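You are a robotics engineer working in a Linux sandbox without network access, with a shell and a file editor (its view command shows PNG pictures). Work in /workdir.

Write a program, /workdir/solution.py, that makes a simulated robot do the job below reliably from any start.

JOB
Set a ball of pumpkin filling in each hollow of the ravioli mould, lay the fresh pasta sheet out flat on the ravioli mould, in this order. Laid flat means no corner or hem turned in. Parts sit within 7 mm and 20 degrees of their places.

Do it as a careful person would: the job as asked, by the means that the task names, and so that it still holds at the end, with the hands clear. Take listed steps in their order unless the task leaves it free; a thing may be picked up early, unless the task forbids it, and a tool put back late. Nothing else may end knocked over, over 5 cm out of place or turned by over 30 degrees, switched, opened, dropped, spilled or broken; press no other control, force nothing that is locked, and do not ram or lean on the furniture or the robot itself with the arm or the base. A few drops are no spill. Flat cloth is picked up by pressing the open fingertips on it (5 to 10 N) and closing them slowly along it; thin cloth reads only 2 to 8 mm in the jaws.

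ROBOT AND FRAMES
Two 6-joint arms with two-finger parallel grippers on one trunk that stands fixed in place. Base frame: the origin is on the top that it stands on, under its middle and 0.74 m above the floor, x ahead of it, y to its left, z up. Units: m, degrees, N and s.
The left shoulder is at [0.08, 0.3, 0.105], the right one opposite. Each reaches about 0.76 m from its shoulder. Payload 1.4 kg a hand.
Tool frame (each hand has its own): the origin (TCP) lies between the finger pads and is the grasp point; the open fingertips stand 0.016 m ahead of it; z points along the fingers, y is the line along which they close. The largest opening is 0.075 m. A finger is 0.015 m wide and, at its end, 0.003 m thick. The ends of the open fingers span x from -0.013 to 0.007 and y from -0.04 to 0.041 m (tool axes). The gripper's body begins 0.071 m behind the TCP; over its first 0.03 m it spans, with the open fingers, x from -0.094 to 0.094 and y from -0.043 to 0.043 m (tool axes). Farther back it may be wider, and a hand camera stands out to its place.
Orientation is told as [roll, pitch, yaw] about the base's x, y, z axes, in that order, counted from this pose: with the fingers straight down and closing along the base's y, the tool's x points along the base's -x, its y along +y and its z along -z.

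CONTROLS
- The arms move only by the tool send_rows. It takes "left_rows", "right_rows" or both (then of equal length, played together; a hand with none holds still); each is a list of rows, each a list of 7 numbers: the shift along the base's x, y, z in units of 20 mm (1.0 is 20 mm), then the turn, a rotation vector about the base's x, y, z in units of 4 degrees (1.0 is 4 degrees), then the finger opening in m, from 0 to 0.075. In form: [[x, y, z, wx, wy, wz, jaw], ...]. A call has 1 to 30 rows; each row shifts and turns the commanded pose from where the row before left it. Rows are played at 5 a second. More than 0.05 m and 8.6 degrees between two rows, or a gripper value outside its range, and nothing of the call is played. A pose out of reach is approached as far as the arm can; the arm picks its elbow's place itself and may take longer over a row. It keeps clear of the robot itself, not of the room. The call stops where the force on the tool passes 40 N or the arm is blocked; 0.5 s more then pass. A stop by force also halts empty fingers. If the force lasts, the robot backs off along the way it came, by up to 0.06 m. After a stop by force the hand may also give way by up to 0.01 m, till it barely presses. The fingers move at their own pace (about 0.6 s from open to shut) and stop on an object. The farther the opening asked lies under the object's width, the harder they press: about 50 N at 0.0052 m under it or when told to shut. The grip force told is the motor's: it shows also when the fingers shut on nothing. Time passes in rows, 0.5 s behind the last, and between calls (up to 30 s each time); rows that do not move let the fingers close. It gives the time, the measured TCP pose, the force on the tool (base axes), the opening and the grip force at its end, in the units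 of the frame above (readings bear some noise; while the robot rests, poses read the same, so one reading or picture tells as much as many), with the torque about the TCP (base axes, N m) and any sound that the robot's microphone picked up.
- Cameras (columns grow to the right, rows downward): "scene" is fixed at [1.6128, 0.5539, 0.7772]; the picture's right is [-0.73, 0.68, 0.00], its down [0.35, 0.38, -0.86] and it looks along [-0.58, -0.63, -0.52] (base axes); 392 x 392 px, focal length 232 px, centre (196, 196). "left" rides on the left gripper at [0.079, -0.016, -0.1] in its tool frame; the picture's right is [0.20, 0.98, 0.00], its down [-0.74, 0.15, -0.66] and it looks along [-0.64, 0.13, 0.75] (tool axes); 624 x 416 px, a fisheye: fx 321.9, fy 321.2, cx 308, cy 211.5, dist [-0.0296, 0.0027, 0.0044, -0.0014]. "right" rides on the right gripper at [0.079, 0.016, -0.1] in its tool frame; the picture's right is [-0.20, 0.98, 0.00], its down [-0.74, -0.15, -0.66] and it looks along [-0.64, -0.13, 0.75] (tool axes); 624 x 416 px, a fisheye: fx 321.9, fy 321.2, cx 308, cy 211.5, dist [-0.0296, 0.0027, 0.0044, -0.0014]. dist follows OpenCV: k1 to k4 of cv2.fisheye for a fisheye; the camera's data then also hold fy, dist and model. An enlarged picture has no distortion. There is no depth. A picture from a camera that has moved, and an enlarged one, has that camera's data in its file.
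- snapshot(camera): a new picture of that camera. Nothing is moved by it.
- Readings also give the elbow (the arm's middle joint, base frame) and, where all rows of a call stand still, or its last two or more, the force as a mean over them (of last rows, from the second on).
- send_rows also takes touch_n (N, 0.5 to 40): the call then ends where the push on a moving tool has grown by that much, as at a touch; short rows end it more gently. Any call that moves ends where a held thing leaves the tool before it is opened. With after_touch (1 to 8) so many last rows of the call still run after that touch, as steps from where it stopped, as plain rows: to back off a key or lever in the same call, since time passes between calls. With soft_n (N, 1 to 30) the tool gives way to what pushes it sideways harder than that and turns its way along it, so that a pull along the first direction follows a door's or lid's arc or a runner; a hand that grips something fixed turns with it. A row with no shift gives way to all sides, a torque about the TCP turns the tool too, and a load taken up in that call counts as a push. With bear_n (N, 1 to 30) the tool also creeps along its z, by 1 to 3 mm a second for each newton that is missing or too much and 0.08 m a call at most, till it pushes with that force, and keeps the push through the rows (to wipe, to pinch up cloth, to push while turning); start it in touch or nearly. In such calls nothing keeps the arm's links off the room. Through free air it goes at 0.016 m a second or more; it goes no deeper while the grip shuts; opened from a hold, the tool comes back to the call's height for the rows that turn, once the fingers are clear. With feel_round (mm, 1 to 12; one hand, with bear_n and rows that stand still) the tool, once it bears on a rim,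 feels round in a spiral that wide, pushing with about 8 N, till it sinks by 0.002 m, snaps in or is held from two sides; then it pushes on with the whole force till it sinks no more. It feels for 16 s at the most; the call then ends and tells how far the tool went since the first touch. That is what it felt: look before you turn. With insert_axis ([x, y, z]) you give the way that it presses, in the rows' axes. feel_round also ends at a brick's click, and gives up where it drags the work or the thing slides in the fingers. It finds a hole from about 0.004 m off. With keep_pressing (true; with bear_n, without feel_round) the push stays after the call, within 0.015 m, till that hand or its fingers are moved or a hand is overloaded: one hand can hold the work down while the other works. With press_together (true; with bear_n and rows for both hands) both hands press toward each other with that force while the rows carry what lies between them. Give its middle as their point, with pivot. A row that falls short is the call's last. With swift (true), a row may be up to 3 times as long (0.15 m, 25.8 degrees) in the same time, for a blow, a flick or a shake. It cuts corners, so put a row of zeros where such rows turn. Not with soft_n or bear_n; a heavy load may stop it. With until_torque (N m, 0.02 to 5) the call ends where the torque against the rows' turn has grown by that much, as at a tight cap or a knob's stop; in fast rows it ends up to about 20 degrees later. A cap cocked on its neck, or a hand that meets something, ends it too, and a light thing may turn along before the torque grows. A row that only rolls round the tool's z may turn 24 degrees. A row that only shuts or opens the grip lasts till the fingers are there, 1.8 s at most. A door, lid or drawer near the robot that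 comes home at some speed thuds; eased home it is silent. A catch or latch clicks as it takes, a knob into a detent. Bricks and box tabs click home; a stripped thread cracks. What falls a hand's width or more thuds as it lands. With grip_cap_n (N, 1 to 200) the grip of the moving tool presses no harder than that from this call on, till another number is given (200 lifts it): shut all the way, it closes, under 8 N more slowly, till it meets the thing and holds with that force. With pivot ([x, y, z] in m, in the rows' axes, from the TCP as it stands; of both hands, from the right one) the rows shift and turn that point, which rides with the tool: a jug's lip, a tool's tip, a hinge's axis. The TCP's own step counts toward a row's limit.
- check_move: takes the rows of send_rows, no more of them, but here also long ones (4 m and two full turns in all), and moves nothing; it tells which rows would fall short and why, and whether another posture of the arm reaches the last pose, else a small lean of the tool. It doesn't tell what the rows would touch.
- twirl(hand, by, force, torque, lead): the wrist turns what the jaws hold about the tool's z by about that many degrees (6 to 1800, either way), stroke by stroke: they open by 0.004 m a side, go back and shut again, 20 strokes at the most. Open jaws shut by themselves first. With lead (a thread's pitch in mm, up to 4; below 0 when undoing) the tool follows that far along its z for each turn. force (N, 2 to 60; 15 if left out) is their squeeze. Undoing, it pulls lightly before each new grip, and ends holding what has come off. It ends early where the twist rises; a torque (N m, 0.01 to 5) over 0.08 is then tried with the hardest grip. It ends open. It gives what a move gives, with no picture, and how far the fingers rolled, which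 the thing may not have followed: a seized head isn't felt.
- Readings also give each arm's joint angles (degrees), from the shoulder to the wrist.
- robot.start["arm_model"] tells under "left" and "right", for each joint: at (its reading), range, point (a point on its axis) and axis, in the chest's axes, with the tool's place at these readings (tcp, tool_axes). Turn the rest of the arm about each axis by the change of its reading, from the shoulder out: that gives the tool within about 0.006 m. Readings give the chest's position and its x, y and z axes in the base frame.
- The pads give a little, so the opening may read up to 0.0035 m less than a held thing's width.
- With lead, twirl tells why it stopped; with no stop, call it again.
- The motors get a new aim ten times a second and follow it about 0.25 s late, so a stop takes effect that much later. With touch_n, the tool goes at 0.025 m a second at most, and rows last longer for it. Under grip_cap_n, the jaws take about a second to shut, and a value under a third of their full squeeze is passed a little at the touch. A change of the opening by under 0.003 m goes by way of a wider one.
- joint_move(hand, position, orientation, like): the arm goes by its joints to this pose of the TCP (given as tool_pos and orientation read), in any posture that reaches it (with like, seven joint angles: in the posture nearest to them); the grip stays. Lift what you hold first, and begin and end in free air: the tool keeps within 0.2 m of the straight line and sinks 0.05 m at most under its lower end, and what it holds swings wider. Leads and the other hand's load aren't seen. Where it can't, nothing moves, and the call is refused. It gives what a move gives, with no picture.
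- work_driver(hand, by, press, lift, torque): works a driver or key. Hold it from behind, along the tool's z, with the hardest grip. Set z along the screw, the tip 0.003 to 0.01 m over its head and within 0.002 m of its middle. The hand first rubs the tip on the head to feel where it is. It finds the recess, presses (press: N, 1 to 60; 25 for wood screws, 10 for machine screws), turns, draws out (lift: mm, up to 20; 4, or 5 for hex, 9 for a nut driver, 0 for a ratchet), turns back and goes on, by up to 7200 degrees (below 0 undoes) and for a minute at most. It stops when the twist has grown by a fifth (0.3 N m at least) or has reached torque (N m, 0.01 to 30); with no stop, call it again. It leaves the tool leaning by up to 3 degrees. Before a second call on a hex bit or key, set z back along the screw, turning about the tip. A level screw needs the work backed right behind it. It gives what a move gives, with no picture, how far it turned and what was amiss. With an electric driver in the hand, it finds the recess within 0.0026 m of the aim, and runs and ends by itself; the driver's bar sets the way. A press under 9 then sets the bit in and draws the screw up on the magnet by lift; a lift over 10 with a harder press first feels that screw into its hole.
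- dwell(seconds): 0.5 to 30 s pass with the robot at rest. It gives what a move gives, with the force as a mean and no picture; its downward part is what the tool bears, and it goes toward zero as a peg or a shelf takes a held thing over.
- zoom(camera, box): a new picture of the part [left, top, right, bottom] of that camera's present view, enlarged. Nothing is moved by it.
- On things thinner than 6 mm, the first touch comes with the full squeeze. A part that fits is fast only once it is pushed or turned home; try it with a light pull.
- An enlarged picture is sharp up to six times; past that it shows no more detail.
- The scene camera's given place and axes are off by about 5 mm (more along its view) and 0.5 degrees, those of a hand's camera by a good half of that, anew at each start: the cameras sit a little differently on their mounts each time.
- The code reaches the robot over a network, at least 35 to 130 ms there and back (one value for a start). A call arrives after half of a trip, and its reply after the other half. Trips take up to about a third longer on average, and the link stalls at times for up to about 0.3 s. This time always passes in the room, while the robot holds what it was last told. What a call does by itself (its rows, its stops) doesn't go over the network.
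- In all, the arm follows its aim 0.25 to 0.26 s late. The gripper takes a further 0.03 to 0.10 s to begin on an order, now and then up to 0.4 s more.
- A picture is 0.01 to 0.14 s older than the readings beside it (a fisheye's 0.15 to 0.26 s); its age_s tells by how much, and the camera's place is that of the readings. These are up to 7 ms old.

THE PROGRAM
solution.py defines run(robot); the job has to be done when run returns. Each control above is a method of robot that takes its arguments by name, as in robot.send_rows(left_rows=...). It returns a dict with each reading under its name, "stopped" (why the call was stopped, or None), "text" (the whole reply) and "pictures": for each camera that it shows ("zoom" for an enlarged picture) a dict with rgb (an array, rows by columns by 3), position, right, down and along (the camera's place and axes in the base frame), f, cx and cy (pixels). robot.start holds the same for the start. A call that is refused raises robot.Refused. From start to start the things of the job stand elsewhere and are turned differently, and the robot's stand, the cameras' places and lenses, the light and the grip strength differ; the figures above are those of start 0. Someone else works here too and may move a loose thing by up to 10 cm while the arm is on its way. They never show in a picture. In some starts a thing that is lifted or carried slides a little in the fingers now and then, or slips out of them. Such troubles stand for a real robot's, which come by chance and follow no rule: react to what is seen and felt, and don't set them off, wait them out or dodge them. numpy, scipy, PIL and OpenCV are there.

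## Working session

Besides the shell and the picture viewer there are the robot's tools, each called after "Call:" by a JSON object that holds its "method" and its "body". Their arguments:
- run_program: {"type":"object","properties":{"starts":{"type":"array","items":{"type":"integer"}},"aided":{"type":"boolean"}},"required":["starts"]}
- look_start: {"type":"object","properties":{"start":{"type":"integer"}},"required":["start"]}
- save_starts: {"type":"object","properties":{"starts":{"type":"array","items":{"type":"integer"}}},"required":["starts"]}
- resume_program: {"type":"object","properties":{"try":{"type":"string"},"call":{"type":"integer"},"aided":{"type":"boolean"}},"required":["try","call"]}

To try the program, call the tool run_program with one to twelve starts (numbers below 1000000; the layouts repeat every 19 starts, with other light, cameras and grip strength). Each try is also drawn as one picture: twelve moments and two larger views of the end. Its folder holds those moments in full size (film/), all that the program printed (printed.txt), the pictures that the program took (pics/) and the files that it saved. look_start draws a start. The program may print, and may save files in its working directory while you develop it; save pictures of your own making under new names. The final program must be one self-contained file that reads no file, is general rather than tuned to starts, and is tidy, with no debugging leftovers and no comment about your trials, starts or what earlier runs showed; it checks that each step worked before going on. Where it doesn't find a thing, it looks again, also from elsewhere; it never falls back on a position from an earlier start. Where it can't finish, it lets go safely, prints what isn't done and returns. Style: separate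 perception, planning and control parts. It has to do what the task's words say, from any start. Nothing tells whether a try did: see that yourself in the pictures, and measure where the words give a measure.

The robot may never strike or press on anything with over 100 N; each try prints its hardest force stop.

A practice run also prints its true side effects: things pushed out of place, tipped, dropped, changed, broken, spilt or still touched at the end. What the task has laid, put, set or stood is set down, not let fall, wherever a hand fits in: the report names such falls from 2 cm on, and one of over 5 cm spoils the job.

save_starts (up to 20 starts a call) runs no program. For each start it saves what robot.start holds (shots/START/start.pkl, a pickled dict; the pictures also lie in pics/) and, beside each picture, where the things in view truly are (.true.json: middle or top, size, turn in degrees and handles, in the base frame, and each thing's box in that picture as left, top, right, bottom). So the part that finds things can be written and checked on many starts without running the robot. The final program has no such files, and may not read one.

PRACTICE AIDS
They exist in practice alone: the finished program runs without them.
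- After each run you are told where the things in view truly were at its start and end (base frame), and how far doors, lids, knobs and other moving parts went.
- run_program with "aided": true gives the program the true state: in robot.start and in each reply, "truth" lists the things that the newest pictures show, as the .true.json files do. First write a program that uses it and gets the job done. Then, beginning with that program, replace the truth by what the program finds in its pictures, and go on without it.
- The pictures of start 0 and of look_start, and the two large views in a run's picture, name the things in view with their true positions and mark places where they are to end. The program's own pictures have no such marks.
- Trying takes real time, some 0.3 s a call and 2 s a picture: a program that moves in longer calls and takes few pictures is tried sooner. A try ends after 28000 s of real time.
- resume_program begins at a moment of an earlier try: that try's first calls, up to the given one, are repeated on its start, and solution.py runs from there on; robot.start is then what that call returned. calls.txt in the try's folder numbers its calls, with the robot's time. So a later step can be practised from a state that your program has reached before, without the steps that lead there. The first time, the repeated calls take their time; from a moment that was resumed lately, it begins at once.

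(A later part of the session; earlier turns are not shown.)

```bash
cd /workdir && cat src/a_common.py src/b_view.py src/c_ball.py src/d_mould.py
```

```text
"""Fill a ravioli mould with balls of filling and cover it with the pasta sheet.

Perception finds the things in pictures, planning turns them into hand poses,
control moves the hands and checks each step. Lengths are in metres and angles
in degrees, unless a name or a comment says otherwise.
"""
import contextlib
import copy
import itertools
from dataclasses import dataclass

import cv2
import numpy as np
from scipy import ndimage
from scipy.optimize import least_squares
from scipy.spatial.transform import Rotation

# ------------------------------------------------------------------ sizes

BALL_RADIUS = 0.0152
BALL_HEIGHT = 0.018          # of its middle, on the platter
SEAT_HEIGHT = 0.021          # of its middle, in a hollow
MOULD_TOP = 0.026
LINING = np.array([0.096, 0.066])          # half sizes of the dough in the mould
HOLLOW_RADIUS = 0.021
HOLLOWS = np.array([[x, y, 0.0] for x in (-0.062, 0.0, 0.062) for y in (-0.031, 0.031)])
MOULD = np.array([0.1, 0.07])
PLATE = np.array([0.115, 0.075])           # the pasta board is a plate with a raised block on it
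PLATE_TOP = 0.008
BLOCK = np.array([0.105, 0.047])
BLOCK_TOP = 0.028
SHEET = np.array([0.095, 0.065])
SHEET_THICKNESS = 0.0014
FINGER_REACH = 0.016         # fingertips ahead of the TCP
FINGERTIP = np.array([0.0058, 0.0016, FINGER_REACH])    # its corner that the camera sees, jaws shut
FULL_OPENING = 0.075
CAMERA = np.array([0.079, 0.0, -0.1])       # a hand's camera, in tool axes
CLEAR_SIGHT = np.array([-0.47, 0.0, 0.88])  # the middle of what it sees past the fingers
TABLE_TINT = np.array([0.15, 0.25])         # of the light wood: log of red over green and of green over blue
PASTA_TINT = 0.295                          # the least log of green over blue on pasta

UP = np.array([0.0, 0.0, 1.0])
FINGERS_DOWN = np.diag([-1.0, 1.0, -1.0])


# --------------------------------------------------------------- geometry

def turn(vector):
    """Rotation matrix of a rotation vector in radians."""
    return cv2.Rodrigues(np.asarray(vector, float))[0]


def turn_of(rotation):
    """Rotation vector, in radians, of a rotation matrix."""
    return Rotation.from_matrix(rotation).as_rotvec()


def about_z(angle):
    return turn([0.0, 0.0, np.radians(angle)])


def attitude(roll, pitch, yaw):
    """Tool axes for an orientation as the robot tells it."""
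    return Rotation.from_euler('xyz', [roll, pitch, yaw], degrees=True).as_matrix() @ FINGERS_DOWN


def heading(vector):
    return float(np.degrees(np.arctan2(vector[1], vector[0])))


def direction(angle):
    return about_z(angle)[:, 0]


def wrap(angle, period=360.0):
    return (angle + period / 2) % period - period / 2


def at_height(point, z):
    return np.array([point[0], point[1], z])


def flat_distance(a, b):
    return float(np.hypot(a[0] - b[0], a[1] - b[1]))


def unit(vectors):
    return vectors / np.linalg.norm(vectors, axis=-1, keepdims=True)


def outside(points, half):
    """How far points lie outside a rectangle round the origin; below zero inside it."""
    beyond = np.abs(np.asarray(points)[..., :2]) - half
    return np.linalg.norm(np.maximum(beyond, 0), axis=-1) + np.minimum(beyond.max(-1), 0)


def grid(half, spacing):
    """Level points all over a rectangle round the origin."""
    x, y = (np.arange(-int(h / spacing), int(h / spacing) + 1) * spacing for h in half)
    return np.array([[a, b, 0.0] for a in x for b in y])


@dataclass
class Pose:
    """Place and axes of a thing or a tool."""
    p: np.ndarray
    R: np.ndarray

    @property
    def yaw(self):
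        return heading(self.R[:, 0])

    def world(self, points):
        return np.asarray(points) @ self.R.T + self.p

    def local(self, points):
        return (np.asarray(points) - self.p) @ self.R

    def nudged(self, step):
        """Shifted by step[:3] and turned by step[3:] (radians) about its own origin."""
        return Pose(self.p + step[:3], turn(step[3:]) @ self.R)

    def slid(self, step):
        """Shifted by step[:2] on its level and turned by step[2] (radians) about the upright."""
        return self.nudged(np.array([step[0], step[1], 0.0, 0.0, 0.0, step[2]]))

    def shifted(self, offset):
        return Pose(self.p + offset, self.R)

    def carrying(self, before, other):
        """Where another pose has come to that rode along while this one came here from before."""
        return Pose(self.world(before.local(other.p)), self.R @ before.R.T @ other.R)

    def facing(self, yaw):
        """The same pose of a thing that is alike end for end, its x axis nearer to a yaw."""
        return self if abs(wrap(self.yaw - yaw)) <= 90 else Pose(self.p, self.R @ about_z(180))


# ============================================================= PERCEPTION

class View:
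    """A picture with the camera that took it."""

    def __init__(self, picture, gains=1.0):
        self.rgb = cv2.GaussianBlur(picture['rgb'] * np.float32(gains), (0, 0), 0.6)
        axes = np.array([picture['right'], picture['down'], picture['along']], float).T
        self.camera = Pose(np.array(picture['position'], float), Rotation.from_matrix(axes).as_matrix())
        self.focal = np.array([picture['f'], picture.get('fy', picture['f'])], float)
        self.centre = np.array([picture['cx'], picture['cy']], float) - 0.5
        self.fisheye = tuple(picture['dist']) if picture.get('model') == 'fisheye' else None
        self.usable = np.ones(self.rgb.shape[:2], np.float32)

    def _bend(self, angle):
        k, square = self.fisheye, angle * angle
        return 1 + square * (k[0] + square * (k[1] + square * (k[2] + square * k[3])))

    def project(self, points):
        c = self.camera.local(points)
        if self.fisheye is None:
            scale = 1 / np.maximum(c[..., 2], 1e-6)
        else:
            radius = np.hypot(c[..., 0], c[..., 1]) + 1e-12
            angle = np.minimum(np.arctan2(radius, c[..., 2]), 1.4)
            scale = angle * self._bend(angle) / radius
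        return self.centre + self.focal * c[..., :2] * scale[..., None]

    def rays(self, pixels):
        xy = (np.asarray(pixels, float) - self.centre) / self.focal
        if self.fisheye is None:
            z = np.ones(xy.shape[:-1])
        else:
            bent = np.linalg.norm(xy, axis=-1) + 1e-12
            angle = bent
            for _ in range(4):
                angle = bent / self._bend(angle)
            z = bent / np.tan(angle)
        return unit(np.concatenate([xy, z[..., None]], -1)) @ self.camera.R.T

    def on_level(self, pixels, z):
        rays = self.rays(pixels)
        reach = (z - self.camera.p[2]) / np.minimum(rays[..., 2], -1e-3)
        return self.camera.p + rays * reach[..., None]

    def middle(self):
        """The point of the table in the middle of the picture."""
        return self.on_level(np.array(self.usable.shape[::-1]) / 2, 0.0)

    def read(self, pixels, image=None):
        """Values at a 2-D array of pixel places, and whether each can be used."""
        pixels = pixels.astype(np.float32)
        u, v = pixels[..., 0], pixels[..., 1]
        values = cv2.remap(self.rgb if image is None else image, u, v, cv2.INTER_LINEAR)
        return values, cv2.remap(self.usable, u, v, cv2.INTER_LINEAR) > 0.99

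    def from_above(self, centre, half, z, cell):
        """The level z round a centre as a map: its points, colours and where it is seen."""
        steps = np.arange(-half, half + cell / 2, cell)
        x, y = np.meshgrid(centre[0] + steps, centre[1] + steps)
        points = np.dstack([x, y, np.full_like(x, z)])
        return (points, *self.read(self.project(points)))

    def without(self, mask):
        """The same view with some pixels left out of use."""
        view = copy.copy(self)
        view.usable = self.usable * ~mask
        return view

    def raised(self, height):
        """The same view from a camera that is in truth so much higher."""
        view = copy.copy(self)
        view.camera = self.camera.shifted(height * UP)
        return view

    def covered_by(self, points):
        """The pixels inside the convex outline of some points."""
        mask = np.zeros(self.usable.shape, np.uint8)
        pixels = np.round(np.clip(self.project(points), -5000, 5000)).astype(np.int32)
        cv2.fillConvexPoly(mask, cv2.convexHull(pixels), 1)
        return mask > 0


def colour_gains(view):
    """Gains for red, green and blue that take the colour cast out of a view in which the table top prevails."""
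    rows, columns = np.indices(view.usable.shape)
    points = view.on_level(np.dstack([columns, rows]), 0.0)
    colours = view.rgb[outside(points - [0.35, 0.0, 0.0], np.array([0.35, 0.6])) < 0]
    colours = colours[colours[:, 1] > 0.7 * np.percentile(colours[:, 1], 90)]
    redder, yellower = -np.median(np.diff(np.log(colours + 4)), 0) - TABLE_TINT
    return np.exp([-redder, 0.0, yellower])


def hand_view(picture, read_tool, tool, opening, mount, gains=1.0):
    """A hand camera's view as from the true tool pose, its mount corrected and the fingers masked."""
    view = View(picture, gains)
    view.camera = Pose(tool.world(read_tool.local(view.camera.p) + mount), tool.R @ read_tool.R.T @ view.camera.R)
    rows, columns = np.indices(view.usable.shape)
    view.usable[np.hypot(columns - view.centre[0], rows - view.centre[1]) > 335] = 0
    sections = ((0.0175, 0.007, 0.005), (-0.02, 0.013, 0.013), (-0.058, 0.021, 0.027))
    for side in (-1, 1):
        finger = [[x, side * (opening / 2 + y), z] for z, width, thickness in sections
                  for x in (-width, width) for y in (-0.001, thickness)]
        view.usable[view.covered_by(tool.world(finger))] = 0
    view.usable[int(view.project(tool.world([0.02, 0.0, -0.056]))[1]):] = 0
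    return view


def fingertip_pixel(view, expected):
    """The topmost point of the dark finger near a pixel, or None where its background is dark too."""
    u, v = np.round(expected).astype(int)
    fine = 4
    window = cv2.resize(view.rgb[v - 22:v + 26, u - 26:u + 27].max(-1), None, fx=fine, fy=fine,
                        interpolation=cv2.INTER_CUBIC)
    dark = np.percentile(window, 3)
    labels, _ = ndimage.label(window < (dark + np.median(window[:16 * fine])) / 2)
    sizes = np.bincount(labels[-1], minlength=2)
    rows, columns = np.nonzero(labels == 1 + sizes[1:].argmax())
    if len(rows) == 0 or rows.min() < 5 * fine:
        return None
    top = rows.min()
    tip = rows < top + 3 * fine
    column = window[:, int(columns[tip].mean())]
    behind, within = column[top - 5 * fine:top - 3 * fine].min(), column[min(top + 4 * fine, len(column) - 1)]
    if behind < 2 * dark or within > 1.45 * dark or not 13 < tip.sum() / fine ** 2 < 23:
        return None
    return np.array([u - 26 + (columns[tip].mean() + 0.5) / fine - 0.5, v - 22 + top / fine - 0.5])


def mount_error(picture, tool, opening):
    """How far a hand camera is from its given place (tool axes), told by the open fingertips."""
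    view = View(picture)
    tips = tool.world([(FINGERTIP + [0, opening / 2, 0]) * [1, side, 1] for side in (-1, 1)])
    seen = [fingertip_pixel(view, pixel) for pixel in view.project(tips)]
    if any(pixel is None for pixel in seen):
        return None
    fit = least_squares(lambda shift: (view.project(tips - tool.R @ shift) - seen).ravel(),
                        np.zeros(3), x_scale=0.001)
    return fit.x if np.abs(fit.fun).max() < 1.2 and np.linalg.norm(fit.x) < 0.02 else None


def find_edges(view, pixels, normals, reach, image=None):
    """Slide each pixel along its normal to the strongest edge within reach.

    With an image, an edge is a rise in it; without, any change of colour.
    Gives the new pixels and each edge's strength.
    """
    steps = np.arange(-reach - 1, reach + 1.25, 0.5)
    values, seen = view.read(pixels[:, None] + steps[None, :, None] * normals[:, None], image)
    slope = values[:, 3:] - values[:, :-3]
    if image is None:
        slope = np.linalg.norm(slope, axis=-1) / (values[..., 0].max(1, keepdims=True) + 20)
    slope = np.where(seen[:, 3:] & seen[:, :-3], slope, np.nan)
    peak = 1 + np.nan_to_num(slope[:, 1:-1], nan=-1e6).argmax(1)
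    before, top, after = (slope[np.arange(len(peak)), peak + k] for k in (-1, 0, 1))
    good = (top >= before) & (top >= after) & (seen.mean(1) > 0.6)
    fraction = np.nan_to_num(0.5 * (after - before) / (2 * top - before - after + 1e-6))
    offset = steps[peak] + 0.75 + 0.5 * np.clip(fraction, -1, 1)
    return pixels + offset[:, None] * normals, np.where(good, top, 0)


def rectangle_outline(half, spacing):
    """Points along a rectangle's sides, with their outward normals."""
    points, normals = [], []
    for axis in (0, 1):
        along = np.arange(spacing / 2, half[1 - axis] - 0.004, spacing)
        for sign in (-1, 1):
            for place in np.r_[-along[::-1], along]:
                point, normal = np.zeros(3), np.zeros(3)
                point[axis], point[1 - axis], normal[axis] = sign * half[axis], place, sign
                points.append(point)
                normals.append(normal)
    return np.array(points), np.array(normals)


def image_normals(view, points, normals):
    """Pixels of level outline points, and the outline's outward normals in the picture."""
    pixels = view.project(points)
    tangents = unit(view.project(points + 0.001 * np.cross(UP, normals)) - pixels)
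    across = tangents[:, ::-1] * [1, -1]
    outward = view.project(points + 0.001 * normals) - pixels
    return pixels, across * np.sign((across * outward).sum(1))[:, None]


def window_mean(values, seen, window):
    """Mean of the seen values in a window round each cell of a map, and the share that is seen."""
    kernel = (window / window.sum()).astype(np.float32)
    share = cv2.filter2D(seen.astype(np.float32), -1, kernel, borderType=cv2.BORDER_CONSTANT)
    total = cv2.filter2D(values * seen, -1, kernel, borderType=cv2.BORDER_CONSTANT)
    return total / np.maximum(share, 1e-3), share


def best_poses(scores, yaws, points, centre, half, least, count):
    """The level poses at the peaks of maps of scores, one map for each yaw; best first."""
    best, best_yaw = scores.max(0), yaws[scores.argmax(0)]
    best[np.abs(points - centre)[..., :2].max(-1) > half] = 0
    poses = []
    while len(poses) < count and best.max() >= least:
        at = np.unravel_index(best.argmax(), best.shape)
        poses.append(Pose(points[at], about_z(best_yaw[at])))
        best[np.linalg.norm(points - points[at], axis=-1) < 0.025] = 0
    return poses

# ------------------------------------------------------------------ balls

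def filling_mask(view):
    red, green, blue = np.moveaxis(cv2.GaussianBlur(view.rgb, (0, 0), 0.8), -1, 0)
    orange = (blue < 0.56 * green) & (blue < 0.36 * red) & (green < 0.74 * red) & (red > 45)
    return ndimage.binary_opening(ndimage.binary_fill_holes(orange))


def ring_pixels(view, axis, angle, count=48):
    """Pixels on a cone round a line of sight, with their outward normals."""
    first = unit(np.cross(axis, view.camera.R[:, 0]))
    around = np.linspace(0, 2 * np.pi, count, endpoint=False)[:, None]
    spokes = np.cos(around) * first + np.sin(around) * np.cross(axis, first)
    pixels = view.project(view.camera.p + axis + np.tan(angle) * spokes)
    return pixels, unit(pixels - view.project(view.camera.p + axis))


def fit_cone(rays, axis, angle, pixel):
    """The axis and half angle of the cone on which most rays lie, and which do."""
    def misses(x):
        return (np.arccos(np.clip(rays @ unit(turn(x[:3]) @ axis), -1, 1)) - x[3]) / pixel

    fit = least_squares(lambda x: np.r_[misses(x), x[:3] @ axis / pixel], np.r_[0, 0, 0, angle],
                        loss='cauchy', f_scale=0.8, x_scale=pixel)
    return turn(fit.x[:3]) @ axis, fit.x[3], np.abs(misses(fit.x)) < 1.3


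@dataclass
class Ball:
    p: np.ndarray          # its middle, placed along the line of sight by its apparent size
    sight: np.ndarray      # that line's direction
    whole: float           # the share of its outline that was seen

    def on_level(self, z):
        return self.p + self.sight * (z - self.p[2]) / min(self.sight[2], -1e-3)


def find_balls(view):
    """Every round orange thing in a view, taken to be a ball."""
    labels, count = ndimage.label(filling_mask(view))
    pixel = 1 / view.focal[0]
    balls = []
    for index, box in enumerate(ndimage.find_objects(labels), 1):
        blob = np.pad(labels[box] == index, 1)
        if blob.sum() < 20:
            continue
        depth = ndimage.distance_transform_edt(blob)
        smallest = max(2.5, 0.55 * depth.max())
        while True:
            row, column = np.unravel_index(depth.argmax(), depth.shape)
            radius = depth[row, column]
            if radius < smallest:
                break
            rows, columns = np.indices(depth.shape)
            depth[np.hypot(rows - row, columns - column) < 1.6 * radius] = 0
            axis = view.rays([box[1].start + column - 1, box[0].start + row - 1])
            ball = fit_ball(view, axis, (radius + 0.5) * pixel)
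            if ball is not None and all(ball.sight @ other.sight < np.cos(radius * pixel) for other in balls):
                balls.append(ball)
    return balls


def fit_ball(view, axis, angle):
    pixel = 1 / view.focal[0]
    for reach in (max(3.0, 0.3 * angle / pixel), max(2.0, 0.12 * angle / pixel), 2.0):
        pixels, normals = ring_pixels(view, axis, angle)
        found, strength = find_edges(view, pixels, normals, round(reach))
        good = strength > 0.06
        if good.sum() < 12:
            return None
        axis, angle, inside = fit_cone(view.rays(found[good]), axis, angle, pixel)
        if not 2 * pixel < angle < 0.4:
            return None
    if inside.sum() < 14:
        return None
    return Ball(view.camera.p + axis * BALL_RADIUS / np.sin(angle), axis, inside.sum() / len(pixels))


def ball_near(view, point):
    """The ball whose middle is expected near a point, or None."""
    towards = point - view.camera.p
    ball = fit_ball(view, unit(towards), BALL_RADIUS / np.linalg.norm(towards))
    return ball if ball is not None and np.linalg.norm(ball.p - point) < 0.014 else None

# ------------------------------------------------------------------ mould

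def ring_mean(values, seen, inner, outer, cell):
    """Mean of the seen values in a ring round each cell of a map, and the share that is seen."""
    steps = np.arange(-int(outer / cell), int(outer / cell) + 1) * cell
    distance = np.hypot(*np.meshgrid(steps, steps))
    return window_mean(values, seen, (distance >= inner) & (distance <= outer))


def mould_guesses(view, centre, half, yaws, count):
    """Level poses at which a map shows six dark discs in a field of dough, best first."""
    cell = 0.003
    points, colours, seen = view.from_above(centre, half + 0.12, MOULD_TOP, cell)
    green, blue = colours[..., 1] + 10, colours[..., 2] + 10
    disc, disc_seen = ring_mean(green, seen, 0, 0.017, cell)
    ring, ring_seen = ring_mean(green, seen, 0.023, 0.029, cell)
    spread = np.sqrt(np.maximum(ring_mean(green ** 2, seen, 0.023, 0.029, cell)[0] - ring ** 2, 0))
    yellow = 1 - ring_mean(blue, seen, 0.023, 0.029, cell)[0] / (ring + 1)
    hollow = np.clip((ring - disc - 0.7 * spread) / (ring + 1), -0.05, 0.2) * np.clip(yellow / 0.08 - 1.5, 0, 1)
    hollow = np.where((disc_seen > 0.35) & (ring_seen > 0.35), hollow, 0.02).astype(np.float32)
    hollow = cv2.GaussianBlur(cv2.dilate(hollow, np.ones((3, 3))), (0, 0), 1.0)

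    def shifted(offset):
        move = np.float32([[1, 0, -offset[0] / cell], [0, 1, -offset[1] / cell]])
        return cv2.warpAffine(hollow, move, hollow.shape[::-1], borderValue=0.02)

    scores = np.array([sum(shifted(o) for o in HOLLOWS @ about_z(yaw).T) for yaw in yaws])
    return best_poses(scores, yaws, points, centre, half, 0.3, count)


def fit_mould(view, pose, tilt_spread):
    """Refine a mould's pose on the edges of its hollows and lining; gives it and its support."""
    spokes = np.array([direction(angle) for angle in range(0, 360, 12)])
    border, border_normals = rectangle_outline(LINING, 0.006)
    model = np.vstack([(HOLLOWS[:, None] + HOLLOW_RADIUS * spokes).reshape(-1, 3), border])
    outward = np.vstack([np.tile(spokes, (len(HOLLOWS), 1)), border_normals])
    parts = np.r_[np.repeat(np.arange(6), len(spokes)), 8 + border_normals @ [1, 2, 0]].astype(int)
    rims = parts < 6
    scale = view.focal[0] / np.linalg.norm(pose.p - view.camera.p)
    around = cv2.dilate(view.rgb[..., 0], np.ones((9, 9)))
    around = cv2.GaussianBlur(around, (0, 0), 6) + 20
    light, grey = (view.rgb @ np.float32(mix) / around for mix in ((0.5, 0.5, 0), (-0.6, -0.4, 1)))
    for reach in (0.007, 0.005, 0.003, 0.002, 0.0015):
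        pixels, normals = image_normals(view, pose.world(model), outward @ pose.R.T)
        reach = max(2, round(reach * scale))
        found, strength = np.zeros_like(pixels), np.zeros(len(pixels))
        found[rims], strength[rims] = find_edges(view, pixels[rims], normals[rims], reach, light)
        found[~rims], strength[~rims] = find_edges(view, pixels[~rims], normals[~rims], reach, grey)
        good = strength > 0.03
        if good.sum() < 40:
            return pose, 0.0

        def misses(step, start=pose):
            moved = start.nudged(step)
            edges = ((view.project(moved.world(model[good])) - found[good]) * normals[good]).sum(1)
            level = np.r_[moved.R[:2, 2] / np.radians(tilt_spread), (moved.p[2] - MOULD_TOP) / (0.005 * tilt_spread)]
            return np.r_[edges, np.tile(level, 4) / 2]

        fit = least_squares(misses, np.zeros(6), loss='soft_l1', f_scale=0.6, x_scale=[0.001] * 3 + [0.01] * 3)
        pose = pose.nudged(fit.x)
    agrees = np.zeros(len(model), bool)
    agrees[good] = np.abs(fit.fun[:good.sum()]) < max(1.0, 0.0008 * scale)
    colours, seen = (values[0] for values in view.read(pixels[None]))
    seen &= rims | good | (colours[:, 0] < 0.98 * view.rgb[..., 0].max())      # an overexposed border shows no edge
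    shares = [agrees[parts == part].sum() / (seen & (parts == part)).sum()
              for part in np.unique(parts) if (seen & (parts == part)).sum() >= 10]
    if len(shares) < 4:
        return pose, 0.0
    return pose, float(np.mean(shares) - 0.12 * sum(share < 0.25 for share in shares) - 0.015 * (10 - len(shares)))


def find_mould(view, centre, half, yaw=0.0, turned=90, tilt_spread=3.0, least=0.55):
    """The pose of the middle of the mould's top, within half of a centre and turned so far at most from a yaw."""
    yaws = yaw + np.arange(-turned, turned + 1, 3 if turned < 10 else 4)
    guesses = mould_guesses(view, centre, half, yaws, 1 if half < 0.03 else 5)
    bare = view.without(ndimage.binary_dilation(filling_mask(view), iterations=2))
    pose, support = max((fit_mould(bare, guess, tilt_spread) for guess in guesses),
                        key=lambda fit: fit[1], default=(None, 0))
    return pose if support > least else None


def filled_hollows(view, mould):
    """For each hollow, whether a ball is seen in it, and whether the hollow is in sight."""
    tops = view.project(mould.world(HOLLOWS + [0, 0, 0.002]))
    filling = cv2.blur(filling_mask(view).astype(np.float32), (5, 5))
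    covered, seen = (values[0] for values in view.read(tops[None], filling))
    return covered > 0.5, seen
```

```bash
cd /workdir && cat src/f_cover.py src/p_arm.py src/q_search.py
```

```text
# ------------------------------------------------- the sheet on the mould

LAID = np.array([0.0955, 0.0665])      # half sizes of the sheet as it lies over the balls


def hem_height(points):
    """How high the sheet's hems stand over the mould's top at points in its axes; the balls bear them up."""
    borne = np.interp(np.abs(points[..., 0]), [0.05, 0.09], [0.0065, 0.002])
    return borne - np.interp(outside(points, MOULD), [0.0, 0.015, 0.03, 0.045], [0.0, 0.004, 0.014, 0.028])


def cover_map(view, mould, cell):
    """A map, in the mould's axes, of where a sheet lies on or beside it: 1 for sheet, -1 for none, 0 if unknown.

    The sheet is of one colour with the lining, so before that only a bare ball tells anything.
    """
    steps = np.arange(-0.2, 0.2 + cell / 2, cell)
    cells = np.dstack([*np.meshgrid(steps, steps), np.zeros((len(steps),) * 2)])
    points = cells + hem_height(cells)[..., None] * UP
    pixels = view.project(mould.world(points))
    dough, seen = view.read(pixels, dough_image(view))
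    ball = view.read(pixels, filling_mask(view).astype(np.float32))[0] > 0.5
    eye = mould.local(view.camera.p)
    beyond = outside(eye + (points - eye) * eye[2] / (eye - points)[..., 2:], LINING)
    inner, outer = seen & (beyond < 0) & ~ball, seen & (beyond > 0.015) & (beyond < 0.05)
    if inner.sum() < 500 or outer.sum() < 500:
        return cells, np.zeros_like(dough)
    pasta = np.median(dough[inner])
    table = min(np.percentile(dough[outer], 60), pasta - 0.05)
    cover = np.clip((dough - (pasta + table) / 2) / (0.3 * (pasta - table)), -1, 1)
    return cells, (np.where(beyond > 0.0005, cover, -1.0 * ball) * seen).astype(np.float32)


def place_cover(cells, cover):
    """The pose of the sheet that agrees best with a cover map."""
    cell = cells[0, 1, 0] - cells[0, 0, 0]
    window = tuple(int(round(2 * half / cell)) | 1 for half in LAID)
    best = -np.inf, None
    for yaw in np.arange(-36, 36.1, 1.0):
        places = cells @ about_z(yaw).T
        pixels = ((places[..., :2] - cells[0, 0, :2]) / cell).astype(np.float32)
        turned = cv2.remap(cover, pixels[..., 0], pixels[..., 1], cv2.INTER_LINEAR)
        area = cv2.boxFilter(turned, -1, window, normalize=False, borderType=cv2.BORDER_CONSTANT) * cell ** 2
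        score = area - 0.008 * np.linalg.norm(places, axis=-1) - 4e-6 * abs(yaw)
        at = np.unravel_index(score.argmax(), score.shape)
        if score[at] > best[0]:
            best = score[at], Pose(places[at], about_z(yaw))
    return best[1]


def trace_hem(view, mould, sheet, normal):
    """How far a hem lies beyond its expected place, at its middle and per length along it; or None.

    The sheet is smooth, so the hem is the first edge that is met from within.
    """
    tangent, step = np.cross(UP, normal), 0.0005
    along = np.arange(-1, 1.01, 0.02) * (np.abs(tangent[:2]) @ LAID - 0.018)
    across = np.arange(-0.02, 0.012, step)
    points = sheet.world(along[:, None, None] * tangent + (across[:, None] + np.abs(normal[:2]) @ LAID) * normal)
    colours, seen = view.read(view.project(mould.world(points + hem_height(points)[..., None] * UP)))
    slope = np.linalg.norm(ndimage.gaussian_filter(np.log(colours + 8), (4, 1.2, 0), order=(0, 1, 0)), axis=-1)
    least = max(0.005, 3.5 * np.median(slope[:, :12]))
    peaks = (slope > least) & (slope >= ndimage.maximum_filter1d(slope, 5, axis=1))
    peaks[:, :8] = False
    good = peaks.any(1) & ndimage.binary_erosion(seen.all(1), iterations=8, border_value=1)
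    if good.mean() < 0.5:
        return None
    offsets = across[peaks.argmax(1)][good]
    fit = least_squares(lambda line: line[0] + line[1] * along[good] - offsets, [np.median(offsets), 0.0],
                        loss='soft_l1', f_scale=0.002, x_scale=[0.001, 0.01])
    return fit.x if np.median(np.abs(fit.fun)) < 0.0025 else None


def sheet_on_mould(view, mould):
    """The pose of the sheet in the mould's axes, and the area in which the picture speaks against it."""
    cell = 0.001
    cells, cover = cover_map(view, mould, cell)
    sheet = place_cover(cells, cover)
    beyond = outside(sheet.local(cells), LAID)
    amiss = (beyond < -0.003) & (cover < -0.5) | (beyond > 0.005) & (beyond < 0.03) & (cover > 0.5)
    near, tail = np.array([0.0, np.sign(mould.local(view.camera.p)[1]), 0.0]), np.array([-1.0, 0.0, 0.0])
    for normal in (near, tail):
        line = trace_hem(view, mould, sheet, normal)
        if line is not None:
            sheet = sheet.slid([*(sheet.R @ normal * line[0])[:2], -line[1] * (normal is near)])
    return sheet, amiss.sum() * cell ** 2

# ================================================================ CONTROL

class Unfinished(Exception):
    """The job cannot go on."""


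class Interrupted(Exception):
    """A move was stopped, fell short or had no clear way."""


class Arm:
    """One arm: its readings, its moves and its camera."""

    def __init__(self, robot, side):
        self.robot, self.side = robot, side
        self.kinematics = Kinematics(robot.start['arm_model'][side], np.array(robot.start['chest position']))
        self._note(robot.start)
        self._sent = self._read
        self.jaw = min(self.opening, FULL_OPENING)
        self.mount_errors, self.pose_errors = [], []
        self.gains = np.ones(3)
        self._keep(robot.start['pictures'][side])

    def _note(self, reply):
        self._read = Pose(np.array(reply[self.side + '_tool_pos']), attitude(*reply[self.side + '_orientation']))
        self.opening = reply[self.side + '_gripper_width']
        self.force = np.array(reply[self.side + '_contact_force'])

    @property
    def tool(self):
        return self.kinematics.true(self._read)

    @property
    def aim(self):
        return self.kinematics.true(self._sent)

    def _rows(self, poses):
        path = [self._sent] + [self.kinematics.read(pose) for pose in poses]
        return [[*map(float, (b.p - a.p) / 0.02), *map(float, np.degrees(turn_of(b.R @ a.R.T)) / 4), float(self.jaw)]
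                for a, b in zip(path, path[1:])]

    def _send(self, rows, **options):
        for first in range(0, len(rows), 30):
            reply = self.robot.send_rows(**{self.side + '_rows': rows[first:first + 30]}, **options)
            self._note(reply)
            if reply['stopped'] or 'out of reach' in reply['text']:
                self._sent = self._read
                raise Interrupted(reply['stopped'] or 'out of reach')

    def can(self, way, onward=()):
        """Whether the arm gets along a way, and on through a few more poses, without meeting the robot."""
        some = way[::-1][::1 + len(way) // (30 - len(onward))][::-1] + list(onward)
        try:
            return 'every row is in reach' in self.robot.check_move(**{self.side + '_rows': self._rows(some)})['text']
        except self.robot.Refused:
            return False

    def play(self, poses, rest=1):
        """Go through poses, a row for each unless it is too long, and rest at the last."""
        poses = [pose for a, b in zip([self.aim] + poses, poses) for pose in straight(a, b, 0.046, 8.2)]
        self._send(self._rows(poses + poses[-1:] * rest))
        self._sent = self.kinematics.read(poses[-1])

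    def follow(self, way):
        """Play a way that ends in free air, and make up for an aim that has come apart from the robot's own."""
        self.play(way)
        if steps_between(self._sent, self._read, 0.004, 2.0) > 1:
            debug('resync', (self._read.p - self._sent.p) * 1000, np.degrees(turn_of(self._read.R @ self._sent.R.T)))
            self._sent = self._read
            self.line(way[-1])

    def line(self, goal, step=0.02, rest=1):
        self.play(self.kinematics.line(self.aim, goal, step), rest)

    def shift(self, offset, step=0.02, rest=1):
        self.play(straight(self.aim, self.aim.shifted(offset), step), rest)

    def settle(self, point, step=0.01, tolerance=0.0008):
        """Bring the TCP to a point in free air, making up for what the soft joints leave."""
        self.shift(point - self.aim.p, step)
        for _ in range(3):
            left = point - self.tool.p
            if not tolerance < np.linalg.norm(left) < 0.008:
                break
            self.shift(left, step)

    def press_down(self, free, most, give=0.0065, force=18):
        """Sink by free, then in small steps until the joints give way or the force grows by so much.

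        Tells whether that happened within most.
        """
        start, trailing, unloaded = self.aim.p[2], 0.003, self.force[2]
        self.shift(-free * UP, 0.005)
        while True:
            lag = self.tool.p[2] - self.aim.p[2]
            trailing = min(trailing, lag)
            bears = lag - trailing >= give or lag - trailing >= 0.0025 and self.force[2] - unloaded >= force
            if bears or start - self.aim.p[2] > most:
                debug('bears', round((lag - trailing) * 1000, 1), round(self.force[2] - unloaded, 1))
                return bears
            self.shift(-0.0025 * UP)

    def drag(self, shift, angle=0.0):
        """Draw the pressed fingertips by a shift, leading them as far as friction makes them trail, and turn them."""
        start, way = self.tool.p, unit(shift)
        for _ in range(7):
            left = np.linalg.norm(shift) - (self.tool.p - start) @ way
            if left < 0.0015 and not angle or flat_distance(self.tool.p, self.aim.p) > 0.03 or self.force @ way < -22:
                break
            step = self.aim.slid([*(0.8 * left + 0.001) * way[:2], np.radians(angle)])
            self.play(straight(self.aim, step, 0.005, 3.0))
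            angle = 0.0

    def let_up(self, height):
        """Take the strain off pressed fingertips and lift them."""
        self.line(Pose(self.tool.p + height * UP, self.aim.R), 0.008, rest=0)

    def rise(self, height, step=0.02):
        if self.aim.p[2] < height - 0.003:
            goal = Pose(at_height(self.aim.p, height), self.aim.R)
            self.line(self.kinematics.leaned(goal, 2) or goal, step, rest=0)

    def way_to(self, goal, clearance=0.085, step=0.035, onward=()):
        """A clear way to a pose from which the arm gets on through a few more, or None."""
        if not self.kinematics.reaches(goal, 1):
            return None
        return next((way for way in self.kinematics.routes(self.aim, goal, clearance, step)
                     if self.can(way, onward)), None)

    def travel(self, goal, clearance=0.085, step=0.035):
        way = self.way_to(goal, clearance, step)
        if way is None:
            raise Interrupted('no clear way')
        self.follow(way)

    def set_jaws(self, *openings, **options):
        """Stand still and take the fingers through openings, a row for each."""
        self.jaw = openings[-1]
        self._send([[0.0] * 6 + [float(opening)] for opening in openings + openings[-1:] * 2], **options)

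    def set_down(self):
        """Lower what the fingers hold until it rests on something, and let it go."""
        if self.jaw < 0.001 and self.opening > 0.0011:
            with contextlib.suppress(Interrupted):
                self.press_down(0.005, self.tool.p[2], 0.002)
            with contextlib.suppress(Interrupted):
                self.set_jaws(self.opening + 0.015)

    def _keep(self, picture):
        self._picture = picture
        if self.opening > 0.045 and len(self.mount_errors) < 15:
            error = mount_error(picture, self._read, self.opening)
            self.mount_errors += [] if error is None else [error]

    @property
    def mount(self):
        """The camera's shift on its mount; between an even number of findings, the given place decides."""
        return np.median(self.mount_errors + [np.zeros(3)] * (1 - len(self.mount_errors) % 2), 0)

    def look(self, balance=False):
        """A new view; if it shows mostly the table, the camera's colour balance can be learnt from it."""
        self._keep(self.robot.snapshot(camera=self.side)['pictures'][self.side])
        if balance:
            self.gains = self.gains * colour_gains(self.last_view())
            debug('gains', self.gains * 100)
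        return self.last_view()

    def last_view(self):
        return hand_view(self._picture, self._read, self.tool, self.opening, self.mount, self.gains)

    def calibrate(self, mould):
        """Learn the hand's true tilt and height from the level mould just seen; gives the mould as it truly lies."""
        before = self.tool
        levelling = np.cross(mould.R[:, 2], UP)
        sunk = MOULD_TOP - (before.p + turn(levelling) @ (mould.p - before.p))[2]
        self.pose_errors.append(self.kinematics.error + [sunk * UP, levelling @ self.kinematics.swing(before.p)])
        self.kinematics.error = np.median(self.pose_errors, 0)
        return self.tool.carrying(before, mould)


class Workplace:
    """The robot, and where it last saw the mould."""

    SCENE_SPOTS = ((0.42, 0.18), (0.2, -0.12), (0.2, 0.45), (0.5, -0.35), (0.55, 0.55), (0.15, -0.55))
    VIEW_HEIGHT = 0.14

    def __init__(self, robot):
        self.robot = robot
        self.arms = [Arm(robot, side) for side in ('left', 'right')]
        self.scene = View(robot.start['pictures']['scene'])
        self.scene_gains = colour_gains(self.scene)
        self.active = None
        self.mould = None
        self.lost = False          # whether the last close view failed to show the mould
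        self.demand = 0.55         # the support asked of a close view; lowered after each false alarm

    def use(self, arm):
        """Hand the work to an arm; the other one goes out of its way."""
        if arm is not self.active:
            for other in self.arms:
                if other is not arm:
                    other.travel(parking_pose(other.kinematics), 0.12)
        self.active = arm
        return arm

    def arms_for(self, *points):
        """Both arms: first the one at work while it reaches the points with ease, else the nearer one."""
        def strain(arm):
            return max(arm.kinematics.radius(point) for point in points) - 0.12 * (arm is self.active)
        return sorted(self.arms, key=strain)

    def scene_view(self, point, half):
        """An enlarged picture of the scene camera round a point, or None if that is out of its sight."""
        size = np.array(self.scene.rgb.shape[1::-1])
        pixel = self.scene.project(at_height(point, MOULD_TOP))
        depth = self.scene.camera.local(at_height(point, MOULD_TOP))[2]
        if depth < 0.1:
            return None
        radius = np.clip(half * self.scene.focal[0] / depth, 25, size.min() / 2)
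        if np.any(np.abs(pixel - size / 2) > size / 2 + radius / 2):
            return None
        pixel = np.clip(pixel, radius, size - radius)
        box = [int(value) for value in np.r_[pixel - radius, pixel + radius]]
        return View(self.robot.zoom(camera='scene', box=box)['pictures']['zoom'], self.scene_gains)

    def hand_view(self, arm, point, height=VIEW_HEIGHT, yaw=None):
        """Take a hand's camera over a point; gives its view, or None if it cannot get there."""
        try:
            self.use(arm)
            ways = (arm.way_to(pose, min(height, 0.1)) for pose in view_poses(arm.kinematics, point, height, yaw))
            way = next(filter(None, ways), None)
            if way is not None:
                arm.follow(way)
                return arm.look(balance=not arm.pose_errors)
        except Interrupted as reason:
            debug('view interrupted', reason)
            self.back_off()
        return None

    def views(self, hints, arms):
        """Views of the table for a thing that is not in sight, the likeliest and quickest first."""
        spots = [np.array([x, y, 0.0]) for x, y in self.SCENE_SPOTS]
        for point in hints:
            yield self.hand_view(min(arms, key=self.arms_for(point).index), point)
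        for point in hints + spots:
            yield self.scene_view(point, 0.3)
        for arm in arms:
            inward = -np.sign(arm.kinematics.base[1])
            for radius, azimuth in ((0.38, 0), (0.38, 35), (0.38, 70), (0.2, 25), (0.25, -55)):
                yield self.hand_view(arm, arm.kinematics.base + radius * direction(inward * azimuth))
            for point in spots[:3]:
                yield self.scene_view(point, 0.3)

    def search(self, finder, hints=(), arms=None):
        """What a finder first makes out in a view of the table, or None."""
        found = (finder(view) for view in self.views(list(hints), arms or self.arms) if view is not None)
        return next((thing for thing in found if thing is not None), None)

    def search_mould(self, arms=None):
        def anywhere(view):
            return find_mould(view, np.array([0.35, 0.0, 0.0]), 0.6, tilt_spread=3.0 if view.fisheye else 0.7)

        mould = self.search(anywhere, [] if self.mould is None else [self.mould.p], arms)
        if mould is None:
            raise Unfinished('the mould was not found')
        self.mould = mould if self.mould is None else mould.facing(self.mould.yaw)

    def survey_mould(self, arm, height=VIEW_HEIGHT, across=False):
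        """Look at the whole mould with a hand's camera, following it if it was moved; gives that view."""
        for _ in range(4):
            view = self.hand_view(arm, self.mould.p, height, self.mould.yaw + 90 if across else None)
            found = None if view is None else find_mould(view, self.mould.p, 0.15)
            if found is None:
                self.search_mould([arm])
                continue
            moved = flat_distance(found.p, self.mould.p)
            if self.lost and moved < 0.012:
                self.demand = max(0.35, self.demand - 0.1)
            self.mould, self.lost = found.facing(self.mould.yaw), False
            if moved < 0.04:
                self.mould = arm.calibrate(self.mould)
                debug('survey', arm.side, self.mould.p * 1000, round(self.mould.yaw, 1))
                return arm.last_view()
        raise Unfinished('the mould could not be seen from close by')

    def track_mould(self, view):
        """The mould in a close view, if it is still where it was."""
        mould = find_mould(view, self.mould.p, 0.028, self.mould.yaw, 9, least=self.demand)
        self.mould, self.lost = mould or self.mould, mould is None
        return mould

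    def back_off(self, least=0.07):
        """Take the working hand up and away from whatever it touches."""
        with contextlib.suppress(Interrupted):
            if self.active is not None:
                self.active.rise(np.clip(self.active.aim.p[2] + 0.02, least, 0.14), 0.01)

    def withdraw(self):
        """Set down what a hand still holds, and take the hands clear."""
        for arm in self.arms:
            arm.set_down()
            with contextlib.suppress(Interrupted):
                arm.rise(0.14)
                arm.travel(parking_pose(arm.kinematics), 0.14)
```

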